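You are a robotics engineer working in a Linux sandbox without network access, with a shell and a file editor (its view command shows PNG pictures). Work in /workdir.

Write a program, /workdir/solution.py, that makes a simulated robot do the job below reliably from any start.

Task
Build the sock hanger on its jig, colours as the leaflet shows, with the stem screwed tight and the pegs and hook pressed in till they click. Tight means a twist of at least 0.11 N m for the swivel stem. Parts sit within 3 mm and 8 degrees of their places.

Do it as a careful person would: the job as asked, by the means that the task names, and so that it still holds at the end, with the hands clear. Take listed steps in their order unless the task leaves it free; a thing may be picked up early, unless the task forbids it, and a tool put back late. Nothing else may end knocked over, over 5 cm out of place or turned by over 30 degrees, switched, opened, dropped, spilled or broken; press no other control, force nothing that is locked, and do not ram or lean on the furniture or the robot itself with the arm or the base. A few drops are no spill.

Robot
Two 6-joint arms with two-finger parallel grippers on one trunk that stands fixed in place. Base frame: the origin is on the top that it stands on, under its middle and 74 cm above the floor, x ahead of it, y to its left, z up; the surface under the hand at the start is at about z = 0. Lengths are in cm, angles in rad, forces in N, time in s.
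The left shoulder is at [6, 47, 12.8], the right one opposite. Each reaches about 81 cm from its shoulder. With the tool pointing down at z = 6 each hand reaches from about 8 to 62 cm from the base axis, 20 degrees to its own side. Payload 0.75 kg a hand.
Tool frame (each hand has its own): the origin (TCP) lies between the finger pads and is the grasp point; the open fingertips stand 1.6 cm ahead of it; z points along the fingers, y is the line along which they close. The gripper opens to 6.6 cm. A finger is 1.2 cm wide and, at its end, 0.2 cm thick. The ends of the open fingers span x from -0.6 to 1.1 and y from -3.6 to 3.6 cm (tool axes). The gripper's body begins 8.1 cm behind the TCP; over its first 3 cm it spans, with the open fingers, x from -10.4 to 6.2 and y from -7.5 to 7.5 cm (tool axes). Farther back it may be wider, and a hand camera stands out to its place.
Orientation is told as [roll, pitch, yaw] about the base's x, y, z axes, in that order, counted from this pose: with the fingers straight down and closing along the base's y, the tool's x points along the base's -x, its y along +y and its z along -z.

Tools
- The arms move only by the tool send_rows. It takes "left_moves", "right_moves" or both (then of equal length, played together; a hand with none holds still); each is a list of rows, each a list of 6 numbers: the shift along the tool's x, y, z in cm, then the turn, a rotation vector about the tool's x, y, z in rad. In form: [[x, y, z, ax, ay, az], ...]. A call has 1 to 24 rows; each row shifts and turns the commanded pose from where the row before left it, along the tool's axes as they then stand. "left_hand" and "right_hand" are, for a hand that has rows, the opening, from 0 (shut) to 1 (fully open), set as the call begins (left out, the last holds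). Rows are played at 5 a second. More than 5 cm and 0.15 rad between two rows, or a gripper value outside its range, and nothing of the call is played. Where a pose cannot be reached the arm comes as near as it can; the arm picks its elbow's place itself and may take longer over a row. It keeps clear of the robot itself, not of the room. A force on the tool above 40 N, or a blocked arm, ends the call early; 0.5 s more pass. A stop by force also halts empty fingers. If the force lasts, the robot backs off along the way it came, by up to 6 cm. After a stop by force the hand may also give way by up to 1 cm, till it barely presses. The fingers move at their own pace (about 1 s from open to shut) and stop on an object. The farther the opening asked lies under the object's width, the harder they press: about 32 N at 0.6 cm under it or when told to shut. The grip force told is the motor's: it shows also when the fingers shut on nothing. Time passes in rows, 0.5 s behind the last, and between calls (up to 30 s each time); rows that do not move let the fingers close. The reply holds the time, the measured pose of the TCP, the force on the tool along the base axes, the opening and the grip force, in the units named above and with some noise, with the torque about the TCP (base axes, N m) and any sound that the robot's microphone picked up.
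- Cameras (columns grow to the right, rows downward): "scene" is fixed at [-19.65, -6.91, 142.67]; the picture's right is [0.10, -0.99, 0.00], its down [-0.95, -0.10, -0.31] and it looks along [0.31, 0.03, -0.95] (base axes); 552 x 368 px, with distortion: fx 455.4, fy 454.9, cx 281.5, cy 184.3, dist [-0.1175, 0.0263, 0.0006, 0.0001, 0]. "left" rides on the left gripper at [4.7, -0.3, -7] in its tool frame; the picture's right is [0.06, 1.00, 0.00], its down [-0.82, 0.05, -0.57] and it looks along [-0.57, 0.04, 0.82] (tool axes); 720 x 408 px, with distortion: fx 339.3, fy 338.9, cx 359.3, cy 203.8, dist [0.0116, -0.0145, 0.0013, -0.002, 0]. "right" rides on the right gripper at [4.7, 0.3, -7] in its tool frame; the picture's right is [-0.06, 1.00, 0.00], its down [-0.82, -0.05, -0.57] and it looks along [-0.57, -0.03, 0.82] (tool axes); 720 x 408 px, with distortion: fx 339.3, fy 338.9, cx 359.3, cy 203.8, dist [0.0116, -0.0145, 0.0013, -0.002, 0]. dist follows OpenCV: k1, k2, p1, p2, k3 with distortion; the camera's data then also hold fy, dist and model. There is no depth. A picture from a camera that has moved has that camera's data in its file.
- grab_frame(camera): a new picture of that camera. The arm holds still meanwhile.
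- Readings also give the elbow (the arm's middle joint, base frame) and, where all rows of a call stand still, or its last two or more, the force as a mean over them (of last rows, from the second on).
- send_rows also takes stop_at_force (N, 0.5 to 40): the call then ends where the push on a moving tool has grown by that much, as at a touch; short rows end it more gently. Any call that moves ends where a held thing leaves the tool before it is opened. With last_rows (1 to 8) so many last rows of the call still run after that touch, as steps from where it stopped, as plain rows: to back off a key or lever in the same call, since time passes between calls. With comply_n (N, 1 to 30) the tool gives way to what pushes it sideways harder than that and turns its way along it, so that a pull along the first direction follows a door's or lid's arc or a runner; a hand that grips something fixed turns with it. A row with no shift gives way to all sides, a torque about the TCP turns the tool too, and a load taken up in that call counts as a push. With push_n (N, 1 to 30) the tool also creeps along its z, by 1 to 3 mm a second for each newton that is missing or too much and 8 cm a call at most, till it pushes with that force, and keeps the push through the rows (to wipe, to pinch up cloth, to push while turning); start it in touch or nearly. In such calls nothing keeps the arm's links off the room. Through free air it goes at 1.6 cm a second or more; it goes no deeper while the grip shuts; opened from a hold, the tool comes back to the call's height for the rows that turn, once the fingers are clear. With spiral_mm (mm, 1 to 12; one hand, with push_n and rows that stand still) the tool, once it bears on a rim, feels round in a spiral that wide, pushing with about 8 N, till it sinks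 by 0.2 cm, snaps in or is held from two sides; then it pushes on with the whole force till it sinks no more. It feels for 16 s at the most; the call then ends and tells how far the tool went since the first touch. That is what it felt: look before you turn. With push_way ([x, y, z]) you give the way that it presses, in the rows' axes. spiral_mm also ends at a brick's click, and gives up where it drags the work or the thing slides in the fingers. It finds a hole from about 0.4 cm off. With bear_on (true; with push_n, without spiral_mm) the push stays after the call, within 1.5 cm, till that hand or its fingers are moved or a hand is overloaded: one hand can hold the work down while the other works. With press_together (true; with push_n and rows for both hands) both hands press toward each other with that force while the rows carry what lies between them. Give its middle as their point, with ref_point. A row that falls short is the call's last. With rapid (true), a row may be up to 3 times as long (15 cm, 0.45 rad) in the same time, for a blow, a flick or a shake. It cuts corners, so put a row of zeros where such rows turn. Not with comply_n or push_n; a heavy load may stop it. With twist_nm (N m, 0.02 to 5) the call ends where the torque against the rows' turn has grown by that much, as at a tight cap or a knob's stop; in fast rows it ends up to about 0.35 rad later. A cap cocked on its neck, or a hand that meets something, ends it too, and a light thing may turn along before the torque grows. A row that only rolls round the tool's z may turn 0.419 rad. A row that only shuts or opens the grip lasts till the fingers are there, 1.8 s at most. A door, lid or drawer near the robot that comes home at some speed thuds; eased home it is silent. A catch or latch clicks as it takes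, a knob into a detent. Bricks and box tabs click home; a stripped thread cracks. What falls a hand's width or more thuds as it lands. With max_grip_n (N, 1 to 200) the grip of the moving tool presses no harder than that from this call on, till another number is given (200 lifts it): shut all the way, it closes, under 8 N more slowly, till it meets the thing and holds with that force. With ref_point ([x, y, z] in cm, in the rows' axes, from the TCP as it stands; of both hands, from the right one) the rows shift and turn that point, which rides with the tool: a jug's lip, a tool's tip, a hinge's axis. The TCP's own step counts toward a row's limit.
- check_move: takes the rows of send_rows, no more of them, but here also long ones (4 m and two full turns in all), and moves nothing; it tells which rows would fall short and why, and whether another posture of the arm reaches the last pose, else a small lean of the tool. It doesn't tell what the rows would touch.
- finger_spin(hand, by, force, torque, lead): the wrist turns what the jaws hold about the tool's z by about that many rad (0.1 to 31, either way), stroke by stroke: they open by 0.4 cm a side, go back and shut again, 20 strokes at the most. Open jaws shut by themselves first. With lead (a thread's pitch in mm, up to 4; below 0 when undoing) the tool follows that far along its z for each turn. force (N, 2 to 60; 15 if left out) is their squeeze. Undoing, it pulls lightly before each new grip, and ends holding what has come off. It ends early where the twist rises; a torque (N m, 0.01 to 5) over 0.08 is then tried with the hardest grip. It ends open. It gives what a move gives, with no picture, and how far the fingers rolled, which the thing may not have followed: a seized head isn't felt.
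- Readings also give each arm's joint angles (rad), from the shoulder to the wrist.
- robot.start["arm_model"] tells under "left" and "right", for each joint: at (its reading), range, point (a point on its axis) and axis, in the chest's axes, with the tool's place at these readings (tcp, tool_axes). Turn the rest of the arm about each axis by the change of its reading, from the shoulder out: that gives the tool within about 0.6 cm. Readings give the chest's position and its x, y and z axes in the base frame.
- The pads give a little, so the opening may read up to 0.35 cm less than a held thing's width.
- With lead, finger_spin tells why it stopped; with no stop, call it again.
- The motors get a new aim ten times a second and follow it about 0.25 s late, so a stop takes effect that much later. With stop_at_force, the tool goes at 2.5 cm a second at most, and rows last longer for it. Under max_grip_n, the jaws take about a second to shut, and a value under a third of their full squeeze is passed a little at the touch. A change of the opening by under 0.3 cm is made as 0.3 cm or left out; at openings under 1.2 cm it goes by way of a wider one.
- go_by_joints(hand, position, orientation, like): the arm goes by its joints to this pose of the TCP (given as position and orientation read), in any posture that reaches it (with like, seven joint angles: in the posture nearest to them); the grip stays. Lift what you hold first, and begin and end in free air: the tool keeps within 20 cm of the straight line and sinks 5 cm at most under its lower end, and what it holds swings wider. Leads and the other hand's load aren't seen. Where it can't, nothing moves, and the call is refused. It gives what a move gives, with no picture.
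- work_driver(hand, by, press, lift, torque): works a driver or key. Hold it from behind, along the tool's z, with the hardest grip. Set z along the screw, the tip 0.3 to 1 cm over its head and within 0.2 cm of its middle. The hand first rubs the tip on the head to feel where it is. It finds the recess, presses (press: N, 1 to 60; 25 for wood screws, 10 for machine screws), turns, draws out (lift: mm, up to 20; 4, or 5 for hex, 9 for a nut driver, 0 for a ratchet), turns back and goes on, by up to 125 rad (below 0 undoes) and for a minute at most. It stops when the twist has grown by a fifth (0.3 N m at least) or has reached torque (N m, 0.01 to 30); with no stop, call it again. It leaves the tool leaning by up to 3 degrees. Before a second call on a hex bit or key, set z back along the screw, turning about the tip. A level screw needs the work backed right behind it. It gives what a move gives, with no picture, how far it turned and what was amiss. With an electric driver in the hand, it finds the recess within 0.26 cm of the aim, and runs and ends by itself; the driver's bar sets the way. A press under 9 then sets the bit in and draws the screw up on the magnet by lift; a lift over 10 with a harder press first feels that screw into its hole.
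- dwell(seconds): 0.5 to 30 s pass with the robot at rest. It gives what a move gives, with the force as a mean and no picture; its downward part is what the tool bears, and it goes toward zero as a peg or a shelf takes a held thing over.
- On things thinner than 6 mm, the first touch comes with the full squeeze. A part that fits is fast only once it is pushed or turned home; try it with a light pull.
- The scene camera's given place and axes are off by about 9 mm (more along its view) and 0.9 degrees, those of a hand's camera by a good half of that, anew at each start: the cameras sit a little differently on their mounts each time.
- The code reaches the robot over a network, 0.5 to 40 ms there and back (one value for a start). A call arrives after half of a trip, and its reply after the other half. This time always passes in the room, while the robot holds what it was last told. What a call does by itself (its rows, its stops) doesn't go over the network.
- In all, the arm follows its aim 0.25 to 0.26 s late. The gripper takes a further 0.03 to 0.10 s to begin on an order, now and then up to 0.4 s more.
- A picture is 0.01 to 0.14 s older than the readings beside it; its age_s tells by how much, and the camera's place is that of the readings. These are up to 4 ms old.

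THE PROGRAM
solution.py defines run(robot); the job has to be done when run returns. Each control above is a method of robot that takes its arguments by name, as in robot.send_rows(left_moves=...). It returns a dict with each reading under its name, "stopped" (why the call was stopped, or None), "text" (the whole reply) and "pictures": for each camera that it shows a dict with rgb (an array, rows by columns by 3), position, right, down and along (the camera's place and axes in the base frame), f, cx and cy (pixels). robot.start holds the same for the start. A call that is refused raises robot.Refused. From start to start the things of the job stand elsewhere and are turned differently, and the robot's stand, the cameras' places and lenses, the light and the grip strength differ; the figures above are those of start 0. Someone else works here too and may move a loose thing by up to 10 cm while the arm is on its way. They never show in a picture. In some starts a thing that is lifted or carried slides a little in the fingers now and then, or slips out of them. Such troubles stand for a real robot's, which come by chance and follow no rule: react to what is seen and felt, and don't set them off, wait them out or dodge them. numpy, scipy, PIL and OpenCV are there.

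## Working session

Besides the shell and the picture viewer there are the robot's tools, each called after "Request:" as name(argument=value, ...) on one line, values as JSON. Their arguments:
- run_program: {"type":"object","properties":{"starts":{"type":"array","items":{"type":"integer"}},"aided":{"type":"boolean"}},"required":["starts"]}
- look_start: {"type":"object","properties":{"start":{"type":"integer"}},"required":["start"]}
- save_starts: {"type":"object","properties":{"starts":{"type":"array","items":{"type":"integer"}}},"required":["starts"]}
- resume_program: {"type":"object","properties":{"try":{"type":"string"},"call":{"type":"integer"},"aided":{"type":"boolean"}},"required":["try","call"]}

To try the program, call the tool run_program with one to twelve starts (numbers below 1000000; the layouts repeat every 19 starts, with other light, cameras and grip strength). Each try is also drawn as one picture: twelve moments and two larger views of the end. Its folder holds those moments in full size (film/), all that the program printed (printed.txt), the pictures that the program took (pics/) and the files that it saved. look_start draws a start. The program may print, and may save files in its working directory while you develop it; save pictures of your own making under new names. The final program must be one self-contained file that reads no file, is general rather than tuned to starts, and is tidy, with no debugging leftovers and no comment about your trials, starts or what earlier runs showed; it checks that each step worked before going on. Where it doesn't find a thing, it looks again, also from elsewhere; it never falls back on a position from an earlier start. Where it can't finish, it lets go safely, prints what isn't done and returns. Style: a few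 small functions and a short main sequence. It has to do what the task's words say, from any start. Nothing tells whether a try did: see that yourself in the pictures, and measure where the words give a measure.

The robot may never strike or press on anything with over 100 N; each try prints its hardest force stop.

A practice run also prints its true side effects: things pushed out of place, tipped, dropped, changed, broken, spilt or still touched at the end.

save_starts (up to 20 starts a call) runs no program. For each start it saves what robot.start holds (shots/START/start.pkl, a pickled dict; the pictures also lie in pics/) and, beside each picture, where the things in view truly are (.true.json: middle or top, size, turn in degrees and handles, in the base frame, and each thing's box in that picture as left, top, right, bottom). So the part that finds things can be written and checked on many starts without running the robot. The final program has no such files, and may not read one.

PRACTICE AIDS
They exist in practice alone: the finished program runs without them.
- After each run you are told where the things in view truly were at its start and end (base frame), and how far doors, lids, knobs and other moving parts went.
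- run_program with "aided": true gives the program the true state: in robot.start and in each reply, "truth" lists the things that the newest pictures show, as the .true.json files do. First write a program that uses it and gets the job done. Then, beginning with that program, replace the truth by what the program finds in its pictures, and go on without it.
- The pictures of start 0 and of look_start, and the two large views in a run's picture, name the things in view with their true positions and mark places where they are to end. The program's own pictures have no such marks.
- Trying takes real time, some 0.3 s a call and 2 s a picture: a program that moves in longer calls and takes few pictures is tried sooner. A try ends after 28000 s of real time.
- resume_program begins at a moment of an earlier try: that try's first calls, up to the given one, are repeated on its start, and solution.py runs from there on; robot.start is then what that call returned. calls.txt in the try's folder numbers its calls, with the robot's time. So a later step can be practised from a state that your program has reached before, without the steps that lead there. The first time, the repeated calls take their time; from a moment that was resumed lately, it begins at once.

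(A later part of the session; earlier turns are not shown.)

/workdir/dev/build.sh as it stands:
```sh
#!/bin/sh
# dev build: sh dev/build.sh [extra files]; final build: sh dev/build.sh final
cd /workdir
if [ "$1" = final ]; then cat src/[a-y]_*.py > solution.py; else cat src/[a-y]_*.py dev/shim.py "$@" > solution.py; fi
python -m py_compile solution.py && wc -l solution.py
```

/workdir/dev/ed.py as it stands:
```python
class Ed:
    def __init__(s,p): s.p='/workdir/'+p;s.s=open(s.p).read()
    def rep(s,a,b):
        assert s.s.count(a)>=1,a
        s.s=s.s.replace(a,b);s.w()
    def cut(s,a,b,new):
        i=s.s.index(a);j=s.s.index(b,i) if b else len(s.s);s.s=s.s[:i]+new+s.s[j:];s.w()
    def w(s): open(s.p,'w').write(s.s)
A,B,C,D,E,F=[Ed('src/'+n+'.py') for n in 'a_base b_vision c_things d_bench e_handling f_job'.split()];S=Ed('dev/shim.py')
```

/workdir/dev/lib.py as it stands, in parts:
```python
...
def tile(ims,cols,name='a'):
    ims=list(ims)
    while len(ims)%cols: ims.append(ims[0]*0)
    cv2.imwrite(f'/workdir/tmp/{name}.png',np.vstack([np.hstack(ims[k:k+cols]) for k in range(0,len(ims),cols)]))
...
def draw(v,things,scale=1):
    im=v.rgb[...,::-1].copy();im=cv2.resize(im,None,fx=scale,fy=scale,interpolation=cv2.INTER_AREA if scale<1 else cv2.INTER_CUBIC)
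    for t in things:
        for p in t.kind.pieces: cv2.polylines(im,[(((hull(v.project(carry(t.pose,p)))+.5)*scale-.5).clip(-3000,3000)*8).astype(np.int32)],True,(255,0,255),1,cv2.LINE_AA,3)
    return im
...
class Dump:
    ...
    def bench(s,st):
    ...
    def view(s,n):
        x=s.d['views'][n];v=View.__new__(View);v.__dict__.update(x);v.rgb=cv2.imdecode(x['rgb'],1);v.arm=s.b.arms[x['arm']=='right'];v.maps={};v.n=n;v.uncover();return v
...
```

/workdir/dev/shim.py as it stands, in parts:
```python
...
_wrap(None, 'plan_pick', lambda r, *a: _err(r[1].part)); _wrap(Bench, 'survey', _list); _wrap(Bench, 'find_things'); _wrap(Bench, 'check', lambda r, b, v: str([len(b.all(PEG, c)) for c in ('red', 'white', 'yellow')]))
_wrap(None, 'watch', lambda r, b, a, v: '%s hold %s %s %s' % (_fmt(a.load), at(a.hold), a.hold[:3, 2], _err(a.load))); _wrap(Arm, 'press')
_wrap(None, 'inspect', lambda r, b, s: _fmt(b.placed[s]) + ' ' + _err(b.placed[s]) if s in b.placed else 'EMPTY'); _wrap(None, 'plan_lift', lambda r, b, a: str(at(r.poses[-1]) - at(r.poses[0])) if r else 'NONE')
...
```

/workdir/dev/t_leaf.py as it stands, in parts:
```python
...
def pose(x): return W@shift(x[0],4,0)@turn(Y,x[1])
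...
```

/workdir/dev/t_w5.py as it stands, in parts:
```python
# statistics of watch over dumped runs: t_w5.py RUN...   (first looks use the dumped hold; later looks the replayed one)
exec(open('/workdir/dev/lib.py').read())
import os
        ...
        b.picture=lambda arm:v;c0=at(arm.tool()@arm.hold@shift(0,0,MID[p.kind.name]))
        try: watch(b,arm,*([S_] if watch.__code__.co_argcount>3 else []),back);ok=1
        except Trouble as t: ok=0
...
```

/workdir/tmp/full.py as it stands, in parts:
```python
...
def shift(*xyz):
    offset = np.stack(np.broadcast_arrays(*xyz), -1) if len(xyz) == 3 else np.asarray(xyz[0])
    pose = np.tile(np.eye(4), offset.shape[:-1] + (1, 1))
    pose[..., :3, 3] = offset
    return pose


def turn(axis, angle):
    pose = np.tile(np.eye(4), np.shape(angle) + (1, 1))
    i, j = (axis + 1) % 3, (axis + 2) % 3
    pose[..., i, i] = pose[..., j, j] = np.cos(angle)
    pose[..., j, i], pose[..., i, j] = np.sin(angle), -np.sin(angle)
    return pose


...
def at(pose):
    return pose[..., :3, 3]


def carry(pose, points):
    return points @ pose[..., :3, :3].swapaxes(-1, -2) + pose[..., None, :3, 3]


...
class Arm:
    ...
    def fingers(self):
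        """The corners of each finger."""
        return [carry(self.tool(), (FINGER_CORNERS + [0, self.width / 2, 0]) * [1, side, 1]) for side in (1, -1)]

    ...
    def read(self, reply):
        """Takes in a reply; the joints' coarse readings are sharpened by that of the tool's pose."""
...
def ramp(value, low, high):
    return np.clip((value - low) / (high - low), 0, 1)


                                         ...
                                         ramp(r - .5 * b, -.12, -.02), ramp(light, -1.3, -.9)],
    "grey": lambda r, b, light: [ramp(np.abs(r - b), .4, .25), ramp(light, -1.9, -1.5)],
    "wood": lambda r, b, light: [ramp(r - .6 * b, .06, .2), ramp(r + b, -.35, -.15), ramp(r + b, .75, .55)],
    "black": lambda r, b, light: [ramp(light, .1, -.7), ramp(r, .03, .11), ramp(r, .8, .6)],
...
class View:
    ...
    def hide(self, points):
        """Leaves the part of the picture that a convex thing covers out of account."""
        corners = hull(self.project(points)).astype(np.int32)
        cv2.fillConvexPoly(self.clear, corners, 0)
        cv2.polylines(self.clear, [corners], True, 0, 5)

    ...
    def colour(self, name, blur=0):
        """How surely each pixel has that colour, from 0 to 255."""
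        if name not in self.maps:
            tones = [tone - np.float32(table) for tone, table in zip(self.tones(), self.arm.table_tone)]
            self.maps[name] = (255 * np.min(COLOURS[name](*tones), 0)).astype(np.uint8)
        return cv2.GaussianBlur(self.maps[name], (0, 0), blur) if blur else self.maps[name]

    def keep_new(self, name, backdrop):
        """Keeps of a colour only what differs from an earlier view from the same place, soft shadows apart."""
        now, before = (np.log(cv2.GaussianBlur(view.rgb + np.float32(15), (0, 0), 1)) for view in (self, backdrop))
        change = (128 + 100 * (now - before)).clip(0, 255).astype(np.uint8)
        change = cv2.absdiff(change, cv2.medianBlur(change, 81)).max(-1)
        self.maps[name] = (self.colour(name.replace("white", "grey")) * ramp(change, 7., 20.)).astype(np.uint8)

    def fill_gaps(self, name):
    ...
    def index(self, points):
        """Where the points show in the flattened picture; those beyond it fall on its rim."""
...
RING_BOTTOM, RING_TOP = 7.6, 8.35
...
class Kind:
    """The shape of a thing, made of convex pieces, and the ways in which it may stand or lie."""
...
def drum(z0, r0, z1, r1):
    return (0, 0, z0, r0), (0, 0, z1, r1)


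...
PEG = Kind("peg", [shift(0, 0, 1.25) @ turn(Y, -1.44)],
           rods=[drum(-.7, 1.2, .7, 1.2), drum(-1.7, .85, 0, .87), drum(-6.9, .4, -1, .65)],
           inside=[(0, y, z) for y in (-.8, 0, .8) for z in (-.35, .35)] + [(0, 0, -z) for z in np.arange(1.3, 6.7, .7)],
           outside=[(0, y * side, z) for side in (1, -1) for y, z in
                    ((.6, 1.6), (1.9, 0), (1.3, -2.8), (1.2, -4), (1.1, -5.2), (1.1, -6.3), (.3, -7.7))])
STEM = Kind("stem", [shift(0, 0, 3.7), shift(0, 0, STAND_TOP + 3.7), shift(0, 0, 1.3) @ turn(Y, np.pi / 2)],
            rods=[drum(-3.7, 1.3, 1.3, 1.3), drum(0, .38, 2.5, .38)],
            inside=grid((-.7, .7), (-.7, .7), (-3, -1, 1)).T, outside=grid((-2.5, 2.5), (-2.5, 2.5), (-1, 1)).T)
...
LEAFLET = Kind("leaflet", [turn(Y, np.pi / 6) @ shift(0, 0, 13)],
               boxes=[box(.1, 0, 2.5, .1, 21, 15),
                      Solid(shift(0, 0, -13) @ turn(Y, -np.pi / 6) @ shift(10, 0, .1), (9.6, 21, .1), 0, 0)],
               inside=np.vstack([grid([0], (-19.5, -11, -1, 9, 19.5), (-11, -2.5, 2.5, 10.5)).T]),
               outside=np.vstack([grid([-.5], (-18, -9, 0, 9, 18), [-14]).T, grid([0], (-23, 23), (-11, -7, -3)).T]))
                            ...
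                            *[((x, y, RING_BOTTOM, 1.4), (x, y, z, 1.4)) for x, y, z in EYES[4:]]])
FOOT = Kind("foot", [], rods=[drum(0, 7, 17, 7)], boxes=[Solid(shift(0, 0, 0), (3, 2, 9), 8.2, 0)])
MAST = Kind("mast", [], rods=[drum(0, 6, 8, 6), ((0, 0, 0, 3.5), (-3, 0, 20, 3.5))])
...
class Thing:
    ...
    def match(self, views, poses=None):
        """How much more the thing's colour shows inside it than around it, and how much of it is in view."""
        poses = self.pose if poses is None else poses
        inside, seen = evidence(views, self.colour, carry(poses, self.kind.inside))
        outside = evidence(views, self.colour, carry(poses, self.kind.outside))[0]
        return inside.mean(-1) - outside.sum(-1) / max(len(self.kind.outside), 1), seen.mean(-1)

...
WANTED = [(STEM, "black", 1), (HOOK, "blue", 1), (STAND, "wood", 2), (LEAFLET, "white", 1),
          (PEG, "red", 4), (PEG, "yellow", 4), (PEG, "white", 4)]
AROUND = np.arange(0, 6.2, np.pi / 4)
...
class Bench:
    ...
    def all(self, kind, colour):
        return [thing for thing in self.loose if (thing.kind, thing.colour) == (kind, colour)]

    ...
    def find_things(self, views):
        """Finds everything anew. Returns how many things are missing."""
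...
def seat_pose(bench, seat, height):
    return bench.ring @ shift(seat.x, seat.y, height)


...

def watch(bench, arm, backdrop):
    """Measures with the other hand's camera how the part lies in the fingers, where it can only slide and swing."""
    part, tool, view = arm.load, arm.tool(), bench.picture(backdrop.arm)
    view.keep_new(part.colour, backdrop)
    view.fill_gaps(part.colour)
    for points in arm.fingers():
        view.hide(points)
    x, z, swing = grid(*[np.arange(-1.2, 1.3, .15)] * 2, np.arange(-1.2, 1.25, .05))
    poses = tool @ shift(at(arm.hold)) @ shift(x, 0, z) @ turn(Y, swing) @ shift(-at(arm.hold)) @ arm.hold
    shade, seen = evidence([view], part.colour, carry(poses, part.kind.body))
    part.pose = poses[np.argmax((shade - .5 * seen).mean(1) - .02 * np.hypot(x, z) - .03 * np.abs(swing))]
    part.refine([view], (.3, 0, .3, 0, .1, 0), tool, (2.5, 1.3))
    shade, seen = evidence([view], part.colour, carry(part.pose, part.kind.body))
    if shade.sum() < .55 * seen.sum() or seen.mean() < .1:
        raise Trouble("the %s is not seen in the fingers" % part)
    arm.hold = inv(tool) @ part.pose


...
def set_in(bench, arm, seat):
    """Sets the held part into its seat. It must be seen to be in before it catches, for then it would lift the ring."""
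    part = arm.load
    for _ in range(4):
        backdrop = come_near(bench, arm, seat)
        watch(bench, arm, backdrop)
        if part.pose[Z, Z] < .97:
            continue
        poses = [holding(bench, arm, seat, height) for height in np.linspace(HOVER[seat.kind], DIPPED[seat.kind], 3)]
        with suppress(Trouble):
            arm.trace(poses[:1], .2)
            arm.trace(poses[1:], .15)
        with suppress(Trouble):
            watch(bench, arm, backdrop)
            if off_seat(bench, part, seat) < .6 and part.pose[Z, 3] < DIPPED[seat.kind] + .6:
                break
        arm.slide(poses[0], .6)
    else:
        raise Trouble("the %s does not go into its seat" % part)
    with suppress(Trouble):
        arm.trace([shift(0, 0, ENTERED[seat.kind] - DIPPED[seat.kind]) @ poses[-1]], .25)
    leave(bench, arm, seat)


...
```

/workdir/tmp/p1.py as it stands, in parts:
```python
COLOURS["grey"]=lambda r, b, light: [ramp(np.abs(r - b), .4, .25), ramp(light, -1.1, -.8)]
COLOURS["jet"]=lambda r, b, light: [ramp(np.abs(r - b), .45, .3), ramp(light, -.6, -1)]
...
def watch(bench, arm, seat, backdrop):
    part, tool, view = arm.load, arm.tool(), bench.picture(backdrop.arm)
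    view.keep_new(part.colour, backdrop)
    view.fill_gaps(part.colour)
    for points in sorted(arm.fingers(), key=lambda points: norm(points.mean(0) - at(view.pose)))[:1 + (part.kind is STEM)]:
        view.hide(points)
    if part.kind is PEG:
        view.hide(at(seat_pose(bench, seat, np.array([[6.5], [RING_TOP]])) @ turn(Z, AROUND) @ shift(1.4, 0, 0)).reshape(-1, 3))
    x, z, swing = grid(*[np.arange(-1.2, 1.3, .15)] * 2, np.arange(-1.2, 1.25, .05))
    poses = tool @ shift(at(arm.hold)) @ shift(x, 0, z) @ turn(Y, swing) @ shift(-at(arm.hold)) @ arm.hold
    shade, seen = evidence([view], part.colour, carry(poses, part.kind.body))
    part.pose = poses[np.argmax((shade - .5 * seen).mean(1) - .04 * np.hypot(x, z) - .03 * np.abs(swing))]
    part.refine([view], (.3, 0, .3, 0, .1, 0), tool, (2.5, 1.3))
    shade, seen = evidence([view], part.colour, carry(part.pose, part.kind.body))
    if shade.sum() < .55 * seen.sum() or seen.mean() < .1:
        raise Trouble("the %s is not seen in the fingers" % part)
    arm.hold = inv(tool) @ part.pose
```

View /workdir/tmp/a.png

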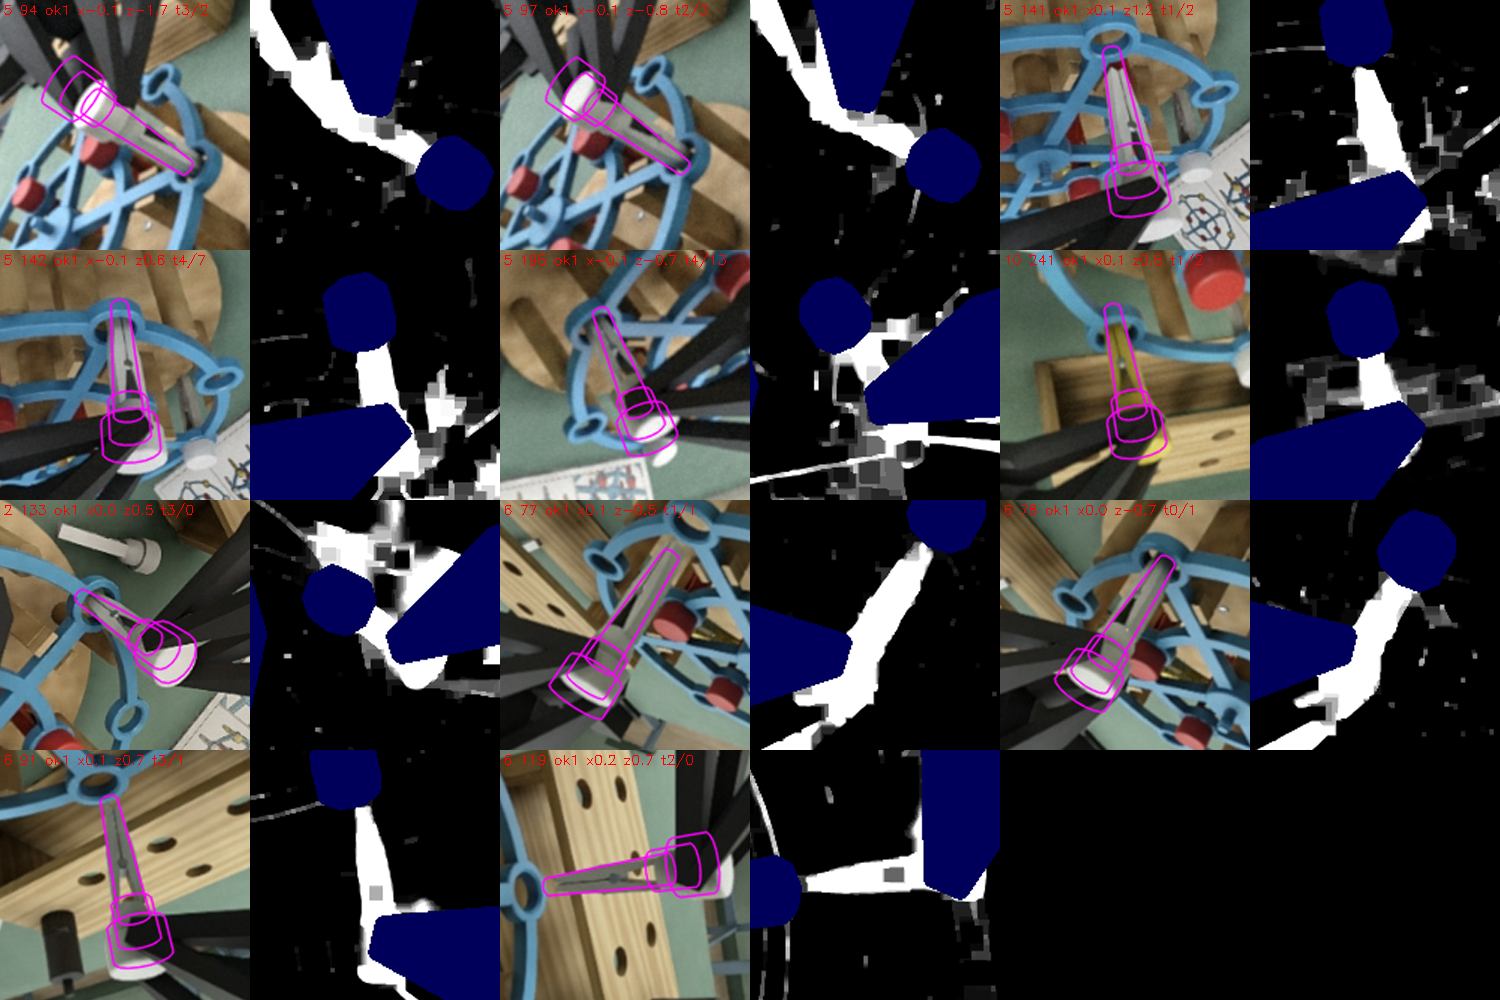

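```bash
cd /workdir && sed -e 's/\[:1 + (part.kind is STEM)\]/[:1 + (part.colour in ("black","white"))]/' -e 's/    if part.kind is PEG:/    if part.kind is PEG and (tool @ arm.hold)[Z, 3] < 15.6:/' tmp/p1.py > tmp/p2.py; sed -e 's/    if part.kind is PEG:/    if part.kind is PEG and (tool @ arm.hold)[Z, 3] < 15.6:/' -e 's/-1.1, -.8/-.8, -.5/' tmp/p1.py > tmp/p3.py;  sed -e 's/-1.1, -.8/-.8, -.5/' tmp/p2.py > tmp/p4.py; for p in 3 4 2; do C=white,black P=tmp/p$p.py OMP_NUM_THREADS=1 python dev/t_w5.py 032_start5 032_start10 032_start2 032_start6 | grep -v '^[t ]'; done
```

```text
white   0 n 38 fail 0 mean [ 0.05 -0.02 -0.02  0.17] sd [0.07 0.07 0.15 1.25] max [0.21 0.16 0.42 3.39]
white   1 n 36 fail 0 mean [ 0.   -0.02  0.01 -0.01] sd [0.09 0.07 0.28 1.91] max [0.23 0.15 1.09 8.58]
black   0 n  5 fail 0 mean [0.06 0.03 0.04 1.82] sd [0.05 0.01 0.06 0.25] max [0.13 0.05 0.12 2.26]
black   1 n  4 fail 0 mean [ 0.05  0.03 -0.03  1.18] sd [0.02 0.05 0.05 0.44] max [0.08 0.06 0.08 1.64]
4 odd
white   0 n 38 fail 0 mean [ 0.04 -0.02 -0.04  0.14] sd [0.07 0.07 0.18 1.35] max [0.22 0.16 0.51 3.49]
white   1 n 36 fail 0 mean [ 0.   -0.02  0.03 -0.1 ] sd [0.09 0.07 0.23 1.49] max [0.22 0.15 0.94 3.92]
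black   0 n  5 fail 0 mean [0.06 0.03 0.04 1.82] sd [0.05 0.01 0.06 0.25] max [0.13 0.05 0.12 2.26]
black   1 n  4 fail 0 mean [ 0.05  0.03 -0.03  1.18] sd [0.02 0.05 0.05 0.44] max [0.08 0.06 0.08 1.64]
3 odd
white   0 n 38 fail 0 mean [ 0.04 -0.02 -0.05  0.16] sd [0.07 0.07 0.19 1.35] max [0.28 0.16 0.54 3.62]
white   1 n 36 fail 0 mean [ 0.08 -0.02  0.02  1.72] sd [ 0.45  0.07  0.18 10.43] max [ 2.68  0.15  0.41 62.88]
black   0 n  5 fail 0 mean [0.06 0.03 0.04 1.82] sd [0.05 0.01 0.06 0.25] max [0.13 0.05 0.12 2.26]
black   1 n  4 fail 0 mean [ 0.05  0.03 -0.03  1.18] sd [0.02 0.05 0.05 0.44] max [0.08 0.06 0.08 1.64]
3 odd
```

View /workdir/tmp/a.png

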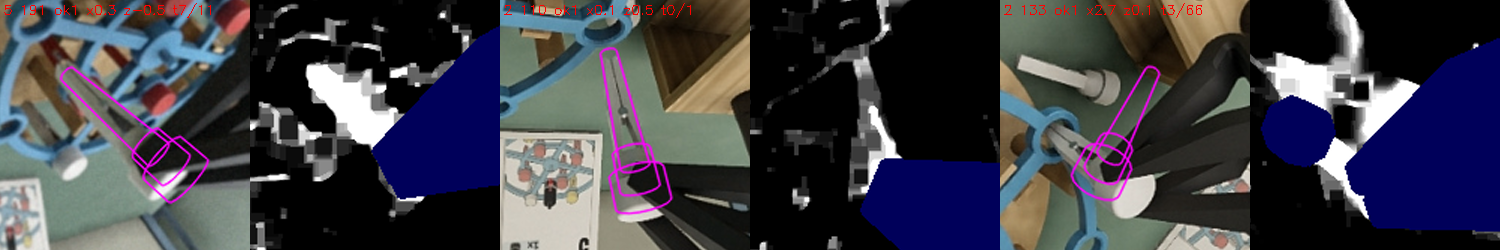

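```bash
cd /workdir && cat > /tmp/e1.py <<'EOF'
exec(open('/workdir/dev/ed.py').read())
B.rep('''ramp(light, -1.9, -1.5)],
''','''ramp(light, -.8, -.5)],
    "jet": lambda r, b, light: [ramp(np.abs(r - b), .45, .3), ramp(light, -.6, -1)],
''')
B.rep('''        self.maps[name] = (self.colour(name.replace("white", "grey")) * ramp(change, 7., 20.)).astype(np.uint8)
''','''        new = self.colour({"white": "grey", "black": "jet"}.get(name, name)) * ramp(change, 7., 20.)
        self.maps[name] = cv2.morphologyEx(new.astype(np.uint8), cv2.MORPH_OPEN, np.ones((3, 3)))
''')
F.rep("def watch(bench, arm, backdrop):","def watch(bench, arm, backdrop, covers=()):")
F.rep('''    for points in arm.fingers():
        view.hide(points)
''','''    near, far = sorted(arm.fingers(), key=lambda points: norm(points.mean(0) - at(view.pose)))
    for points in (near, *covers, *[far] * (part.colour in ("white", "black"))):
        view.hide(points)
''')
F.rep("- .02 * np.hypot(x, z) - .03 * np.abs(swing))]","- .04 * np.hypot(x, z) - .08 * np.abs(swing))]")
F.rep('''    part = arm.load
    for _ in range(4):''','''    part = arm.load
    eye = at(seat_pose(bench, seat, np.repeat([6.5, RING_TOP], 8)) @ turn(Z, np.tile(AROUND, 2)) @ shift(1.4, 0, 0))
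    for _ in range(4):''')
F.rep('''            watch(bench, arm, backdrop)
            if off''','''            watch(bench, arm, backdrop, [eye] * (seat.kind is PEG))
            if off''')
S.rep("lambda r, b, a, v: ","lambda r, b, a, *v: ")
T=Ed('dev/t_w5.py')
T.rep("try: watch(b,arm,*([S_] if watch.__code__.co_argcount>3 else []),back);ok=1","eye=at(seat_pose(b,S_,np.repeat([6.5,RING_TOP],8))@turn(Z,np.tile(AROUND,2))@shift(1.4,0,0))\n        try: watch(b,arm,back,[eye]*(second and p.kind is PEG));ok=1")
EOF
python /tmp/e1.py;  OMP_NUM_THREADS=1 python dev/t_w5.py 032_start5 032_start10 032_start2 032_start6 | grep -v '^[t ]'
cat > /tmp/t.py <<'EOF'
exec(open('/workdir/dev/lib.py').read())
D_=Dump('032_start6');b=D_.b;ims=[]
for n in range(20,45):
    v=D_.view(n)
    for y in (47,-47):
        if v.clear.ravel()[v.index(np.array([[13.,y,3]]))[0]]:
            im=draw(v,b.fixed[:2]);ims.append(np.hstack([im,np.dstack([v.colour('black')]*3)]))
print(len(ims));tile([cv2.resize(i,None,fx=.7,fy=.7) for i in ims[:4]],1)
EOF
OMP_NUM_THREADS=1 python /tmp/t.py
```

```text
red     0 n 16 fail 0 mean [ 0.03  0.02 -0.02  0.12] sd [0.06 0.05 0.08 0.5 ] max [0.12 0.1  0.18 1.06]
red     1 n 16 fail 0 mean [0.02 0.02 0.07 0.57] sd [0.07 0.06 0.12 1.2 ] max [0.12 0.13 0.29 4.11]
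yellow  0 n 38 fail 0 mean [ 0.08  0.02 -0.02 -0.02] sd [0.07 0.05 0.11 0.56] max [0.19 0.13 0.3  1.36]
yellow  1 n 38 fail 0 mean [0.05 0.02 0.06 1.38] sd [0.07 0.05 0.11 1.24] max [0.22 0.15 0.46 3.36]
white   0 n 38 fail 0 mean [ 0.04 -0.02 -0.04  0.14] sd [0.07 0.07 0.17 1.36] max [0.23 0.16 0.51 3.71]
white   1 n 36 fail 0 mean [ 0.   -0.02  0.02 -0.05] sd [0.09 0.07 0.18 1.45] max [0.23 0.15 0.54 3.73]
black   0 n  5 fail 0 mean [0.06 0.03 0.04 1.83] sd [0.05 0.01 0.06 0.25] max [0.13 0.05 0.12 2.26]
black   1 n  4 fail 0 mean [ 0.06  0.03 -0.03  1.23] sd [0.02 0.05 0.05 0.41] max [0.08 0.06 0.08 1.7 ]
3 odd
4
```

View /workdir/tmp/a.png

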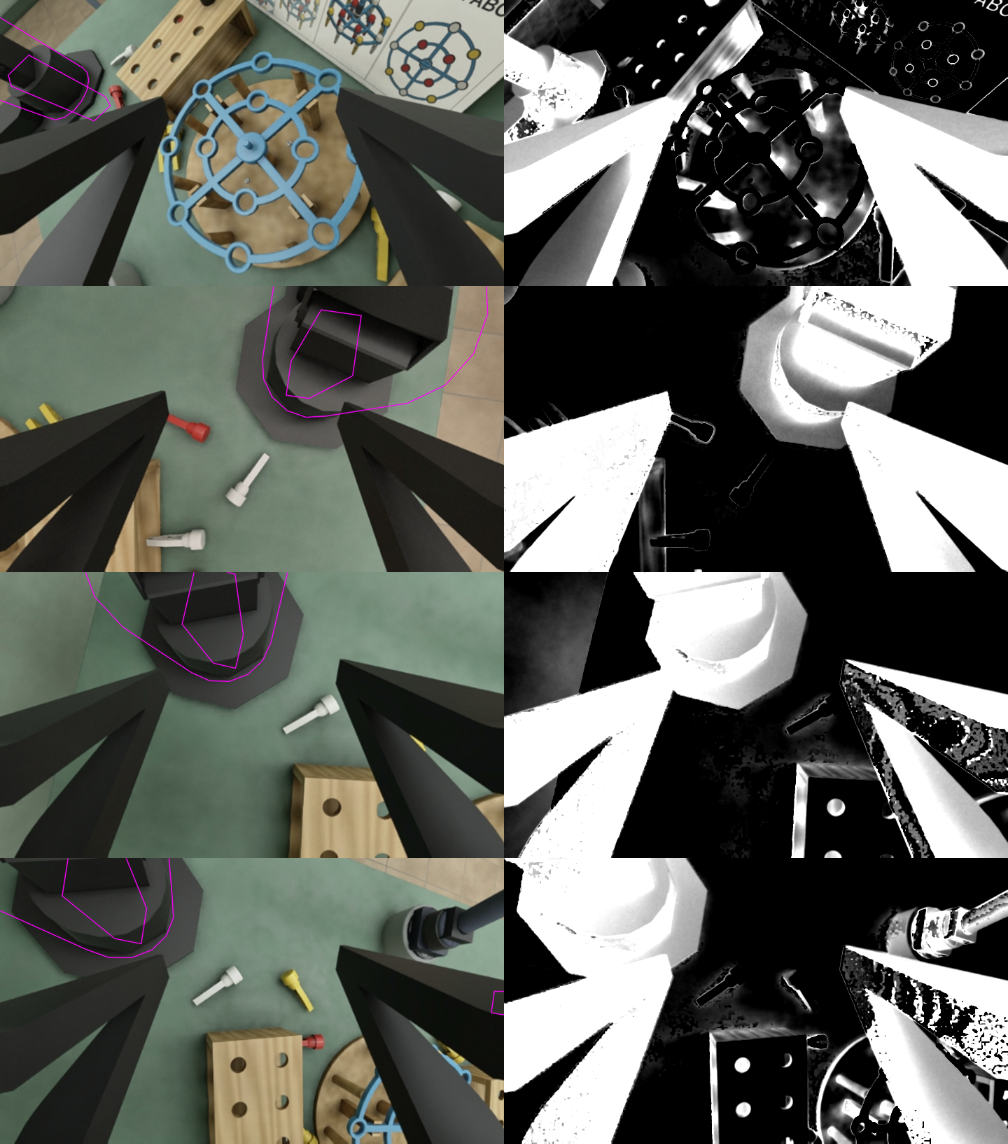

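```bash
cd /workdir && python - <<'EOF'
exec(open('/workdir/dev/ed.py').read())
C.rep('FOOT = Kind("foot", [], rods=[drum(0, 7, 17, 7)],','FOOT = Kind("foot", [], rods=[drum(0, 11, 2, 11), drum(0, 7, 17, 7)],')
EOF
cat > dev/t_s5.py <<'EOF'
# replay find_things on dumped surveys and compare with the truth: t_s5.py RUN...
exec(open('/workdir/dev/lib.py').read())
import os
if os.environ.get('P'): exec(open(os.environ['P']).read())
MID={'peg':-3.1,'stem':-.6,'hook':3.2,'stand':-3.1}
for run in sys.argv[1:]:
    D_=Dump(run);done=set()
    for e,E_ in enumerate(D_.ev):
        if E_['name']=='survey': first=E_['view']
        if E_['name']!='find_things' or first in done: continue
        done.add(first);b=D_.bench(e);V=[D_.view(n) for n in range(first,E_['view'])];t=time.time();miss=b.find_things(V)
        T={}
        for v in V:
            for x in v.truth: T[x['name'],tuple(np.round(np.array(x['centre'])/1.).tolist())]=(x['name'],carry(D_.W,np.array([x['centre']]))[0])
        out=[]
        for th in b.loose:
            if th.kind is LEAFLET: continue
            c=at(th.pose@shift(0,0,MID[th.kind.name]));d=min([norm(p-c) for n,p in T.values() if n.endswith(th.kind.name)] or [99])
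            if d>.6: out.append('%s %s off %.1f'%(th,c,d))
        lack=[(k.name,c) for k,c,n in WANTED if len(b.all(k,c))+sum((p.kind,p.colour)==(k,c) for p in b.placed.values())<n]
        print(run,e,'missing',lack,out,'stem %.2f'%b.all(STEM,'black')[0].match([D_.view(v.n) for v in V])[0] if b.all(STEM,'black') else '','%.1fs'%(time.time()-t))
EOF
(OMP_NUM_THREADS=1 python dev/t_s5.py 032_start5 032_start6 > tmp/o1.txt &  OMP_NUM_THREADS=1 python dev/t_s5.py 032_start10 032_start2 > tmp/o2.txt; wait); cat tmp/o1.txt tmp/o2.txt | cut -c1-200
```

```text
032_start5 2 missing [] [] stem 0.90 4.8s
032_start5 62 missing [] [] stem 0.90 4.1s
032_start5 132 missing [] [] stem 0.91 3.7s
032_start5 173 missing [] [] stem 0.90 3.3s
032_start5 203 missing [] [] stem 0.90 3.4s
032_start5 242 missing [] [] stem 0.89 3.3s
032_start5 267 missing [] [] stem 0.91 3.3s
032_start5 292 missing [] [] stem 0.90 3.3s
032_start5 309 missing [] [] stem 0.90 3.3s
032_start5 388 missing [] [] stem 0.90 2.4s
032_start5 395 missing [] [] stem 0.88 2.5s
032_start5 402 missing [] [] stem 0.91 2.1s
032_start5 409 missing [] [] stem 0.88 2.2s
032_start6 2 missing [] [] stem 0.91 5.6s
032_start6 107 missing [] [] stem 0.90 4.0s
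032_start6 256 missing [] [] stem 0.88 2.6s
032_start6 263 missing [] [] stem 0.88 2.5s
032_start6 270 missing [] [] stem 0.90 2.6s
032_start6 277 missing [] [] stem 0.90 2.6s
032_start10 2 missing [] ['yellow peg [11.33 27.75  0.85] off 0.6'] stem 0.88 5.1s
032_start10 104 missing [] ['yellow peg [11.38 27.68  0.85] off 0.6'] stem 0.90 3.9s
032_start10 141 missing [] ['yellow peg [11.34 27.75  0.85] off 0.6'] stem 0.87 3.5s
032_start10 201 missing [] [] stem 0.90 2.9s
032_start10 252 missing [] [] stem 0.92 2.6s
032_start10 267 missing [] [] stem 0.90 2.6s
032_start10 292 missing [] [] stem 0.91 2.5s
032_start10 299 missing [] [] stem 0.90 2.4s
032_start10 306 missing [] [] stem 0.90 2.6s
032_start10 313 missing [] [] stem 0.87 2.5s
032_start2 2 missing [] [] stem 0.91 5.2s
032_start2 123 missing [] [] stem 0.96 4.1s
032_start2 175 missing [] [] stem 0.97 3.5s
032_start2 217 missing [] [] stem 0.95 2.9s
032_start2 241 missing [] [] stem 0.92 2.7s
032_start2 284 missing [] [] stem 0.96 2.5s
032_start2 309 missing [] [] stem 0.97 2.7s
032_start2 334 missing [] [] stem 0.94 2.7s
032_start2 356 missing [] [] stem 0.96 2.4s
032_start2 381 missing [] ['black stem [16.43 11.06  1.3 ] off 1.1'] stem 0.63 2.4s
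032_start2 388 missing [] [] stem 0.64 2.2s
032_start2 395 missing [] [] stem 0.64 2.3s
```

```bash
cd /workdir && cat > dev/x3.py <<'EOF'

_rl = read_leaflet
def read_leaflet(bench): return _rl(bench)[12:]
EOF
sh dev/build.sh dev/x3.py
```

```text
1472 solution.py
```

Request:
run_program(starts=[6,2,3,9], aided=true)

```text
start 6: the program ran to its end; ended at 626 s after 356 calls; force stops 0; side effects: none; picture: runs/033_start6/film.png
truly, at the start (base frame, cm): hanging peg middle [31.4, 31.9, 1.0], turned -11.0 degrees; hanging peg middle [39.7, -17.2, 0.9], turned 138.0 degrees; hanging peg middle [21.7, 40.5, 0.8], turned 151.0 degrees; hanging peg middle [14.8, -32.9, 0.8], turned -45.0 degrees; hanging peg middle [34.9, -16.1, 0.8], turned -137.0 degrees; hanging peg middle [18.6, 14.3, 0.8], turned -126.0 degrees; hanging peg middle [13.3, -19.8, 0.8], turned 49.0 degrees; hanging peg middle [20.7, 12.9, 0.8], turned 57.0 degrees; hanging peg middle [15.9, 30.3, 0.8], turned -106.0 degrees; hanging peg middle [21.2, -18.5, 1.0], turned -80.0 degrees; hanging peg middle [39.3, 35.3, 0.8], turned 3.0 degrees; hanging peg middle [47.2, -20.9, 0.8], turned 76.0 degrees; swivel stem middle [41.1, 25.3, 10.5], turned -81.0 degrees; swivel hook middle [39.3, -23.9, 12.1], turned -79.0 degrees; hanger ring middle [31.0, 0.0, 8.9], turned -90.0 degrees; peg stand middle [31.1, -25.5, 4.3], turned -79.0 degrees
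truly, at the end (base frame, cm): hanging peg middle [31.4, 31.9, 1.0], turned -11.0 degrees; hanging peg middle [39.7, -17.2, 0.9], turned 138.0 degrees; hanging peg middle [21.7, 40.5, 0.8], turned 151.0 degrees; hanging peg middle [14.8, -32.9, 0.8], turned -45.0 degrees; hanging peg middle [34.9, -16.1, 0.8], turned -137.0 degrees; hanging peg middle [18.6, 14.3, 0.8], turned -126.0 degrees; hanging peg middle [13.3, -19.8, 0.8], turned 49.0 degrees; hanging peg middle [20.7, 12.9, 0.8], turned 57.0 degrees; hanging peg middle [15.9, 30.3, 0.8], turned -106.0 degrees; hanging peg middle [21.2, -18.5, 1.0], turned -81.0 degrees; hanging peg middle [39.3, 35.3, 0.8], turned 3.0 degrees; hanging peg middle [47.2, -20.9, 0.8], turned 76.0 degrees; swivel stem middle [31.1, 0.0, 11.9], turned -111.0 degrees; swivel hook middle [31.1, 0.0, 18.5], turned -87.0 degrees; peg stand middle [31.0, -25.5, 4.3], turned -79.0 degrees; peg stand middle [32.9, 24.0, 4.3], turned -81.0 degrees
Trouble: the stem is not seen to be home
Trouble: the stem is not seen to be home
The hanger is built.
calls 356 pics 102 real 490 cpu 41

start 2: the program ran to its end; ended at 735 s after 450 calls; force stops 0; side effects: none; picture: runs/033_start2/film.png
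truly, at the start (base frame, cm): hanging peg middle [19.1, 30.2, 0.8], turned -51.0 degrees; hanging peg middle [50.0, -12.6, 0.8], turned 113.0 degrees; hanging peg middle [39.7, 21.1, 0.8], turned -151.0 degrees; hanging peg middle [51.0, -2.9, 0.8], turned -136.0 degrees; hanging peg middle [17.8, -5.3, 0.8], turned 95.0 degrees; hanging peg middle [37.9, 43.5, 0.8], turned 118.0 degrees; hanging peg middle [20.3, -25.2, 0.8], turned 96.0 degrees; hanging peg middle [21.4, 43.5, 0.8], turned 102.0 degrees; hanging peg middle [18.2, 36.6, 0.8], turned -56.0 degrees; hanging peg middle [31.8, -13.4, 1.0], turned -56.0 degrees; hanging peg middle [50.8, 36.4, 0.8], turned -143.0 degrees; hanging peg middle [40.5, -12.0, 0.9], turned -39.0 degrees; swivel hook middle [42.8, -22.0, 12.1], turned -90.0 degrees; hanger ring middle [36.0, 5.0, 8.9], turned -90.0 degrees; peg stand middle [34.5, -22.0, 4.3], turned -90.0 degrees; peg stand middle [34.5, 32.0, 4.3], turned -90.0 degrees
truly, at the end (base frame, cm): hanging peg middle [19.1, 30.2, 0.8], turned -51.0 degrees; hanging peg middle [50.0, -12.6, 0.8], turned 113.0 degrees; hanging peg middle [39.7, 21.1, 0.8], turned -151.0 degrees; hanging peg middle [51.0, -2.9, 0.8], turned -136.0 degrees; hanging peg middle [17.8, -5.3, 0.8], turned 95.0 degrees; hanging peg middle [37.9, 43.5, 0.8], turned 118.0 degrees; hanging peg middle [20.3, -25.2, 0.8], turned 96.0 degrees; hanging peg middle [21.4, 43.5, 0.8], turned 102.0 degrees; hanging peg middle [18.2, 36.6, 0.8], turned -56.0 degrees; hanging peg middle [31.8, -13.4, 1.0], turned -56.0 degrees; hanging peg middle [50.8, 36.4, 0.8], turned -143.0 degrees; hanging peg middle [40.5, -12.0, 0.9], turned -39.0 degrees; swivel stem middle [36.0, 5.0, 11.9], turned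 -123.0 degrees; swivel hook middle [42.8, -22.0, 12.1], turned -90.0 degrees; peg stand middle [34.5, 32.1, 4.3], turned -90.0 degrees; peg stand middle [34.5, -22.0, 4.3], turned -90.0 degrees
Trouble: the stem is not seen to be home
Trouble: the stem is not seen to be home
Trouble: the blue hook is not where it was
Trouble: the stem is not seen to be home
Trouble: the stem is not seen to be home
Not done (given up after 5 tries): black stem, blue hook
calls 450 pics 146 real 558 cpu 51

start 3: the program ran to its end; ended at 513 s after 286 calls; force stops 0; side effects: none; picture: runs/033_start3/film.png
truly, at the start (base frame, cm): hanging peg middle [34.2, 23.8, 0.8], turned -178.0 degrees; hanging peg middle [18.0, -10.4, 0.9], turned -58.0 degrees; hanging peg middle [19.8, 34.8, 0.8], turned 80.0 degrees; hanging peg middle [27.6, -39.0, 0.8], turned -10.0 degrees; hanging peg middle [37.6, -37.2, 0.8], turned -148.0 degrees; hanging peg middle [48.4, 32.2, 0.8], turned 79.0 degrees; hanging peg middle [23.3, -10.0, 0.9], turned 93.0 degrees; hanging peg middle [25.4, 40.9, 0.8], turned -46.0 degrees; hanging peg middle [23.6, 22.5, 0.9], turned -85.0 degrees; hanging peg middle [31.7, -35.2, 0.9], turned -150.0 degrees; hanging peg middle [18.8, 24.9, 0.8], turned 48.0 degrees; hanging peg middle [21.0, -24.0, 0.8], turned -97.0 degrees; swivel stem middle [42.8, 32.0, 10.5], turned -90.0 degrees; swivel hook middle [45.3, -26.3, 12.1], turned -90.0 degrees; hanger ring middle [36.0, 5.0, 8.9], turned -90.0 degrees; peg stand middle [37.0, -26.3, 4.3], turned -90.0 degrees
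truly, at the end (base frame, cm): hanging peg middle [34.2, 23.8, 0.8], turned -178.0 degrees; hanging peg middle [18.0, -10.4, 0.9], turned -58.0 degrees; hanging peg middle [19.8, 34.8, 0.8], turned 80.0 degrees; hanging peg middle [27.6, -39.0, 0.8], turned -10.0 degrees; hanging peg middle [37.6, -37.2, 0.8], turned -148.0 degrees; hanging peg middle [48.4, 32.2, 0.8], turned 79.0 degrees; hanging peg middle [23.3, -10.0, 0.9], turned 93.0 degrees; hanging peg middle [25.4, 40.9, 0.8], turned -46.0 degrees; hanging peg middle [23.6, 22.5, 0.9], turned -85.0 degrees; hanging peg middle [31.7, -35.2, 0.9], turned -150.0 degrees; hanging peg middle [18.8, 24.9, 0.8], turned 48.0 degrees; hanging peg middle [21.0, -24.0, 0.8], turned -97.0 degrees; swivel stem middle [36.0, 4.9, 11.9], turned -147.0 degrees; swivel hook middle [36.0, 4.9, 18.5], turned -125.0 degrees; peg stand middle [34.5, 32.0, 4.3], turned -90.0 degrees; peg stand middle [36.7, -26.4, 4.3], turned -90.0 degrees
Trouble: the stem is not seen to be home
The hanger is built.
calls 286 pics 78 real 406 cpu 34

start 9: the program ran to its end; ended at 637 s after 362 calls; force stops 0; side effects: none; picture: runs/033_start9/film.png
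truly, at the start (base frame, cm): hanging peg middle [35.9, 33.3, 0.9], turned 34.0 degrees; hanging peg middle [24.9, -44.9, 0.8], turned -49.0 degrees; hanging peg middle [38.0, 16.6, 1.0], turned 69.0 degrees; hanging peg middle [44.1, -46.2, 0.8], turned 41.0 degrees; hanging peg middle [39.6, -44.3, 0.8], turned -23.0 degrees; hanging peg middle [49.5, 22.6, 0.8], turned -71.0 degrees; hanging peg middle [50.8, -30.5, 0.8], turned 125.0 degrees; hanging peg middle [23.3, 13.2, 0.8], turned 123.0 degrees; hanging peg middle [20.7, 32.5, 0.8], turned 2.0 degrees; hanging peg middle [29.9, -46.6, 0.8], turned -34.0 degrees; hanging peg middle [42.0, 12.3, 0.8], turned -160.0 degrees; hanging peg middle [18.9, -34.1, 0.8], turned -36.0 degrees; swivel stem middle [41.3, 23.4, 10.5], turned -89.0 degrees; swivel hook middle [43.7, -36.4, 12.1], turned -95.0 degrees; hanger ring middle [36.0, -5.0, 8.9], turned -90.0 degrees; peg stand middle [35.4, -35.7, 4.3], turned -95.0 degrees
truly, at the end (base frame, cm): hanging peg middle [35.9, 33.3, 0.9], turned 34.0 degrees; hanging peg middle [24.9, -44.9, 0.8], turned -49.0 degrees; hanging peg middle [37.9, 16.6, 1.0], turned 69.0 degrees; hanging peg middle [44.1, -46.2, 0.8], turned 41.0 degrees; hanging peg middle [39.6, -44.3, 0.8], turned -23.0 degrees; hanging peg middle [49.5, 22.6, 0.8], turned -71.0 degrees; hanging peg middle [50.8, -30.5, 0.8], turned 125.0 degrees; hanging peg middle [23.3, 13.2, 0.8], turned 123.0 degrees; hanging peg middle [20.7, 32.5, 0.8], turned 2.0 degrees; hanging peg middle [29.9, -46.6, 0.8], turned -34.0 degrees; hanging peg middle [42.0, 12.3, 0.8], turned -160.0 degrees; hanging peg middle [18.9, -34.1, 0.8], turned -36.0 degrees; swivel stem middle [36.0, -5.0, 11.9], turned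 -114.0 degrees; swivel hook middle [36.0, -5.0, 18.5], turned -82.0 degrees; peg stand middle [35.2, -35.6, 4.3], turned -95.0 degrees; peg stand middle [33.0, 23.4, 4.3], turned -89.0 degrees
Trouble: the stem is not seen to be home
Trouble: the stem is not seen to be home
The hanger is built.
calls 362 pics 102 real 486 cpu 40
```

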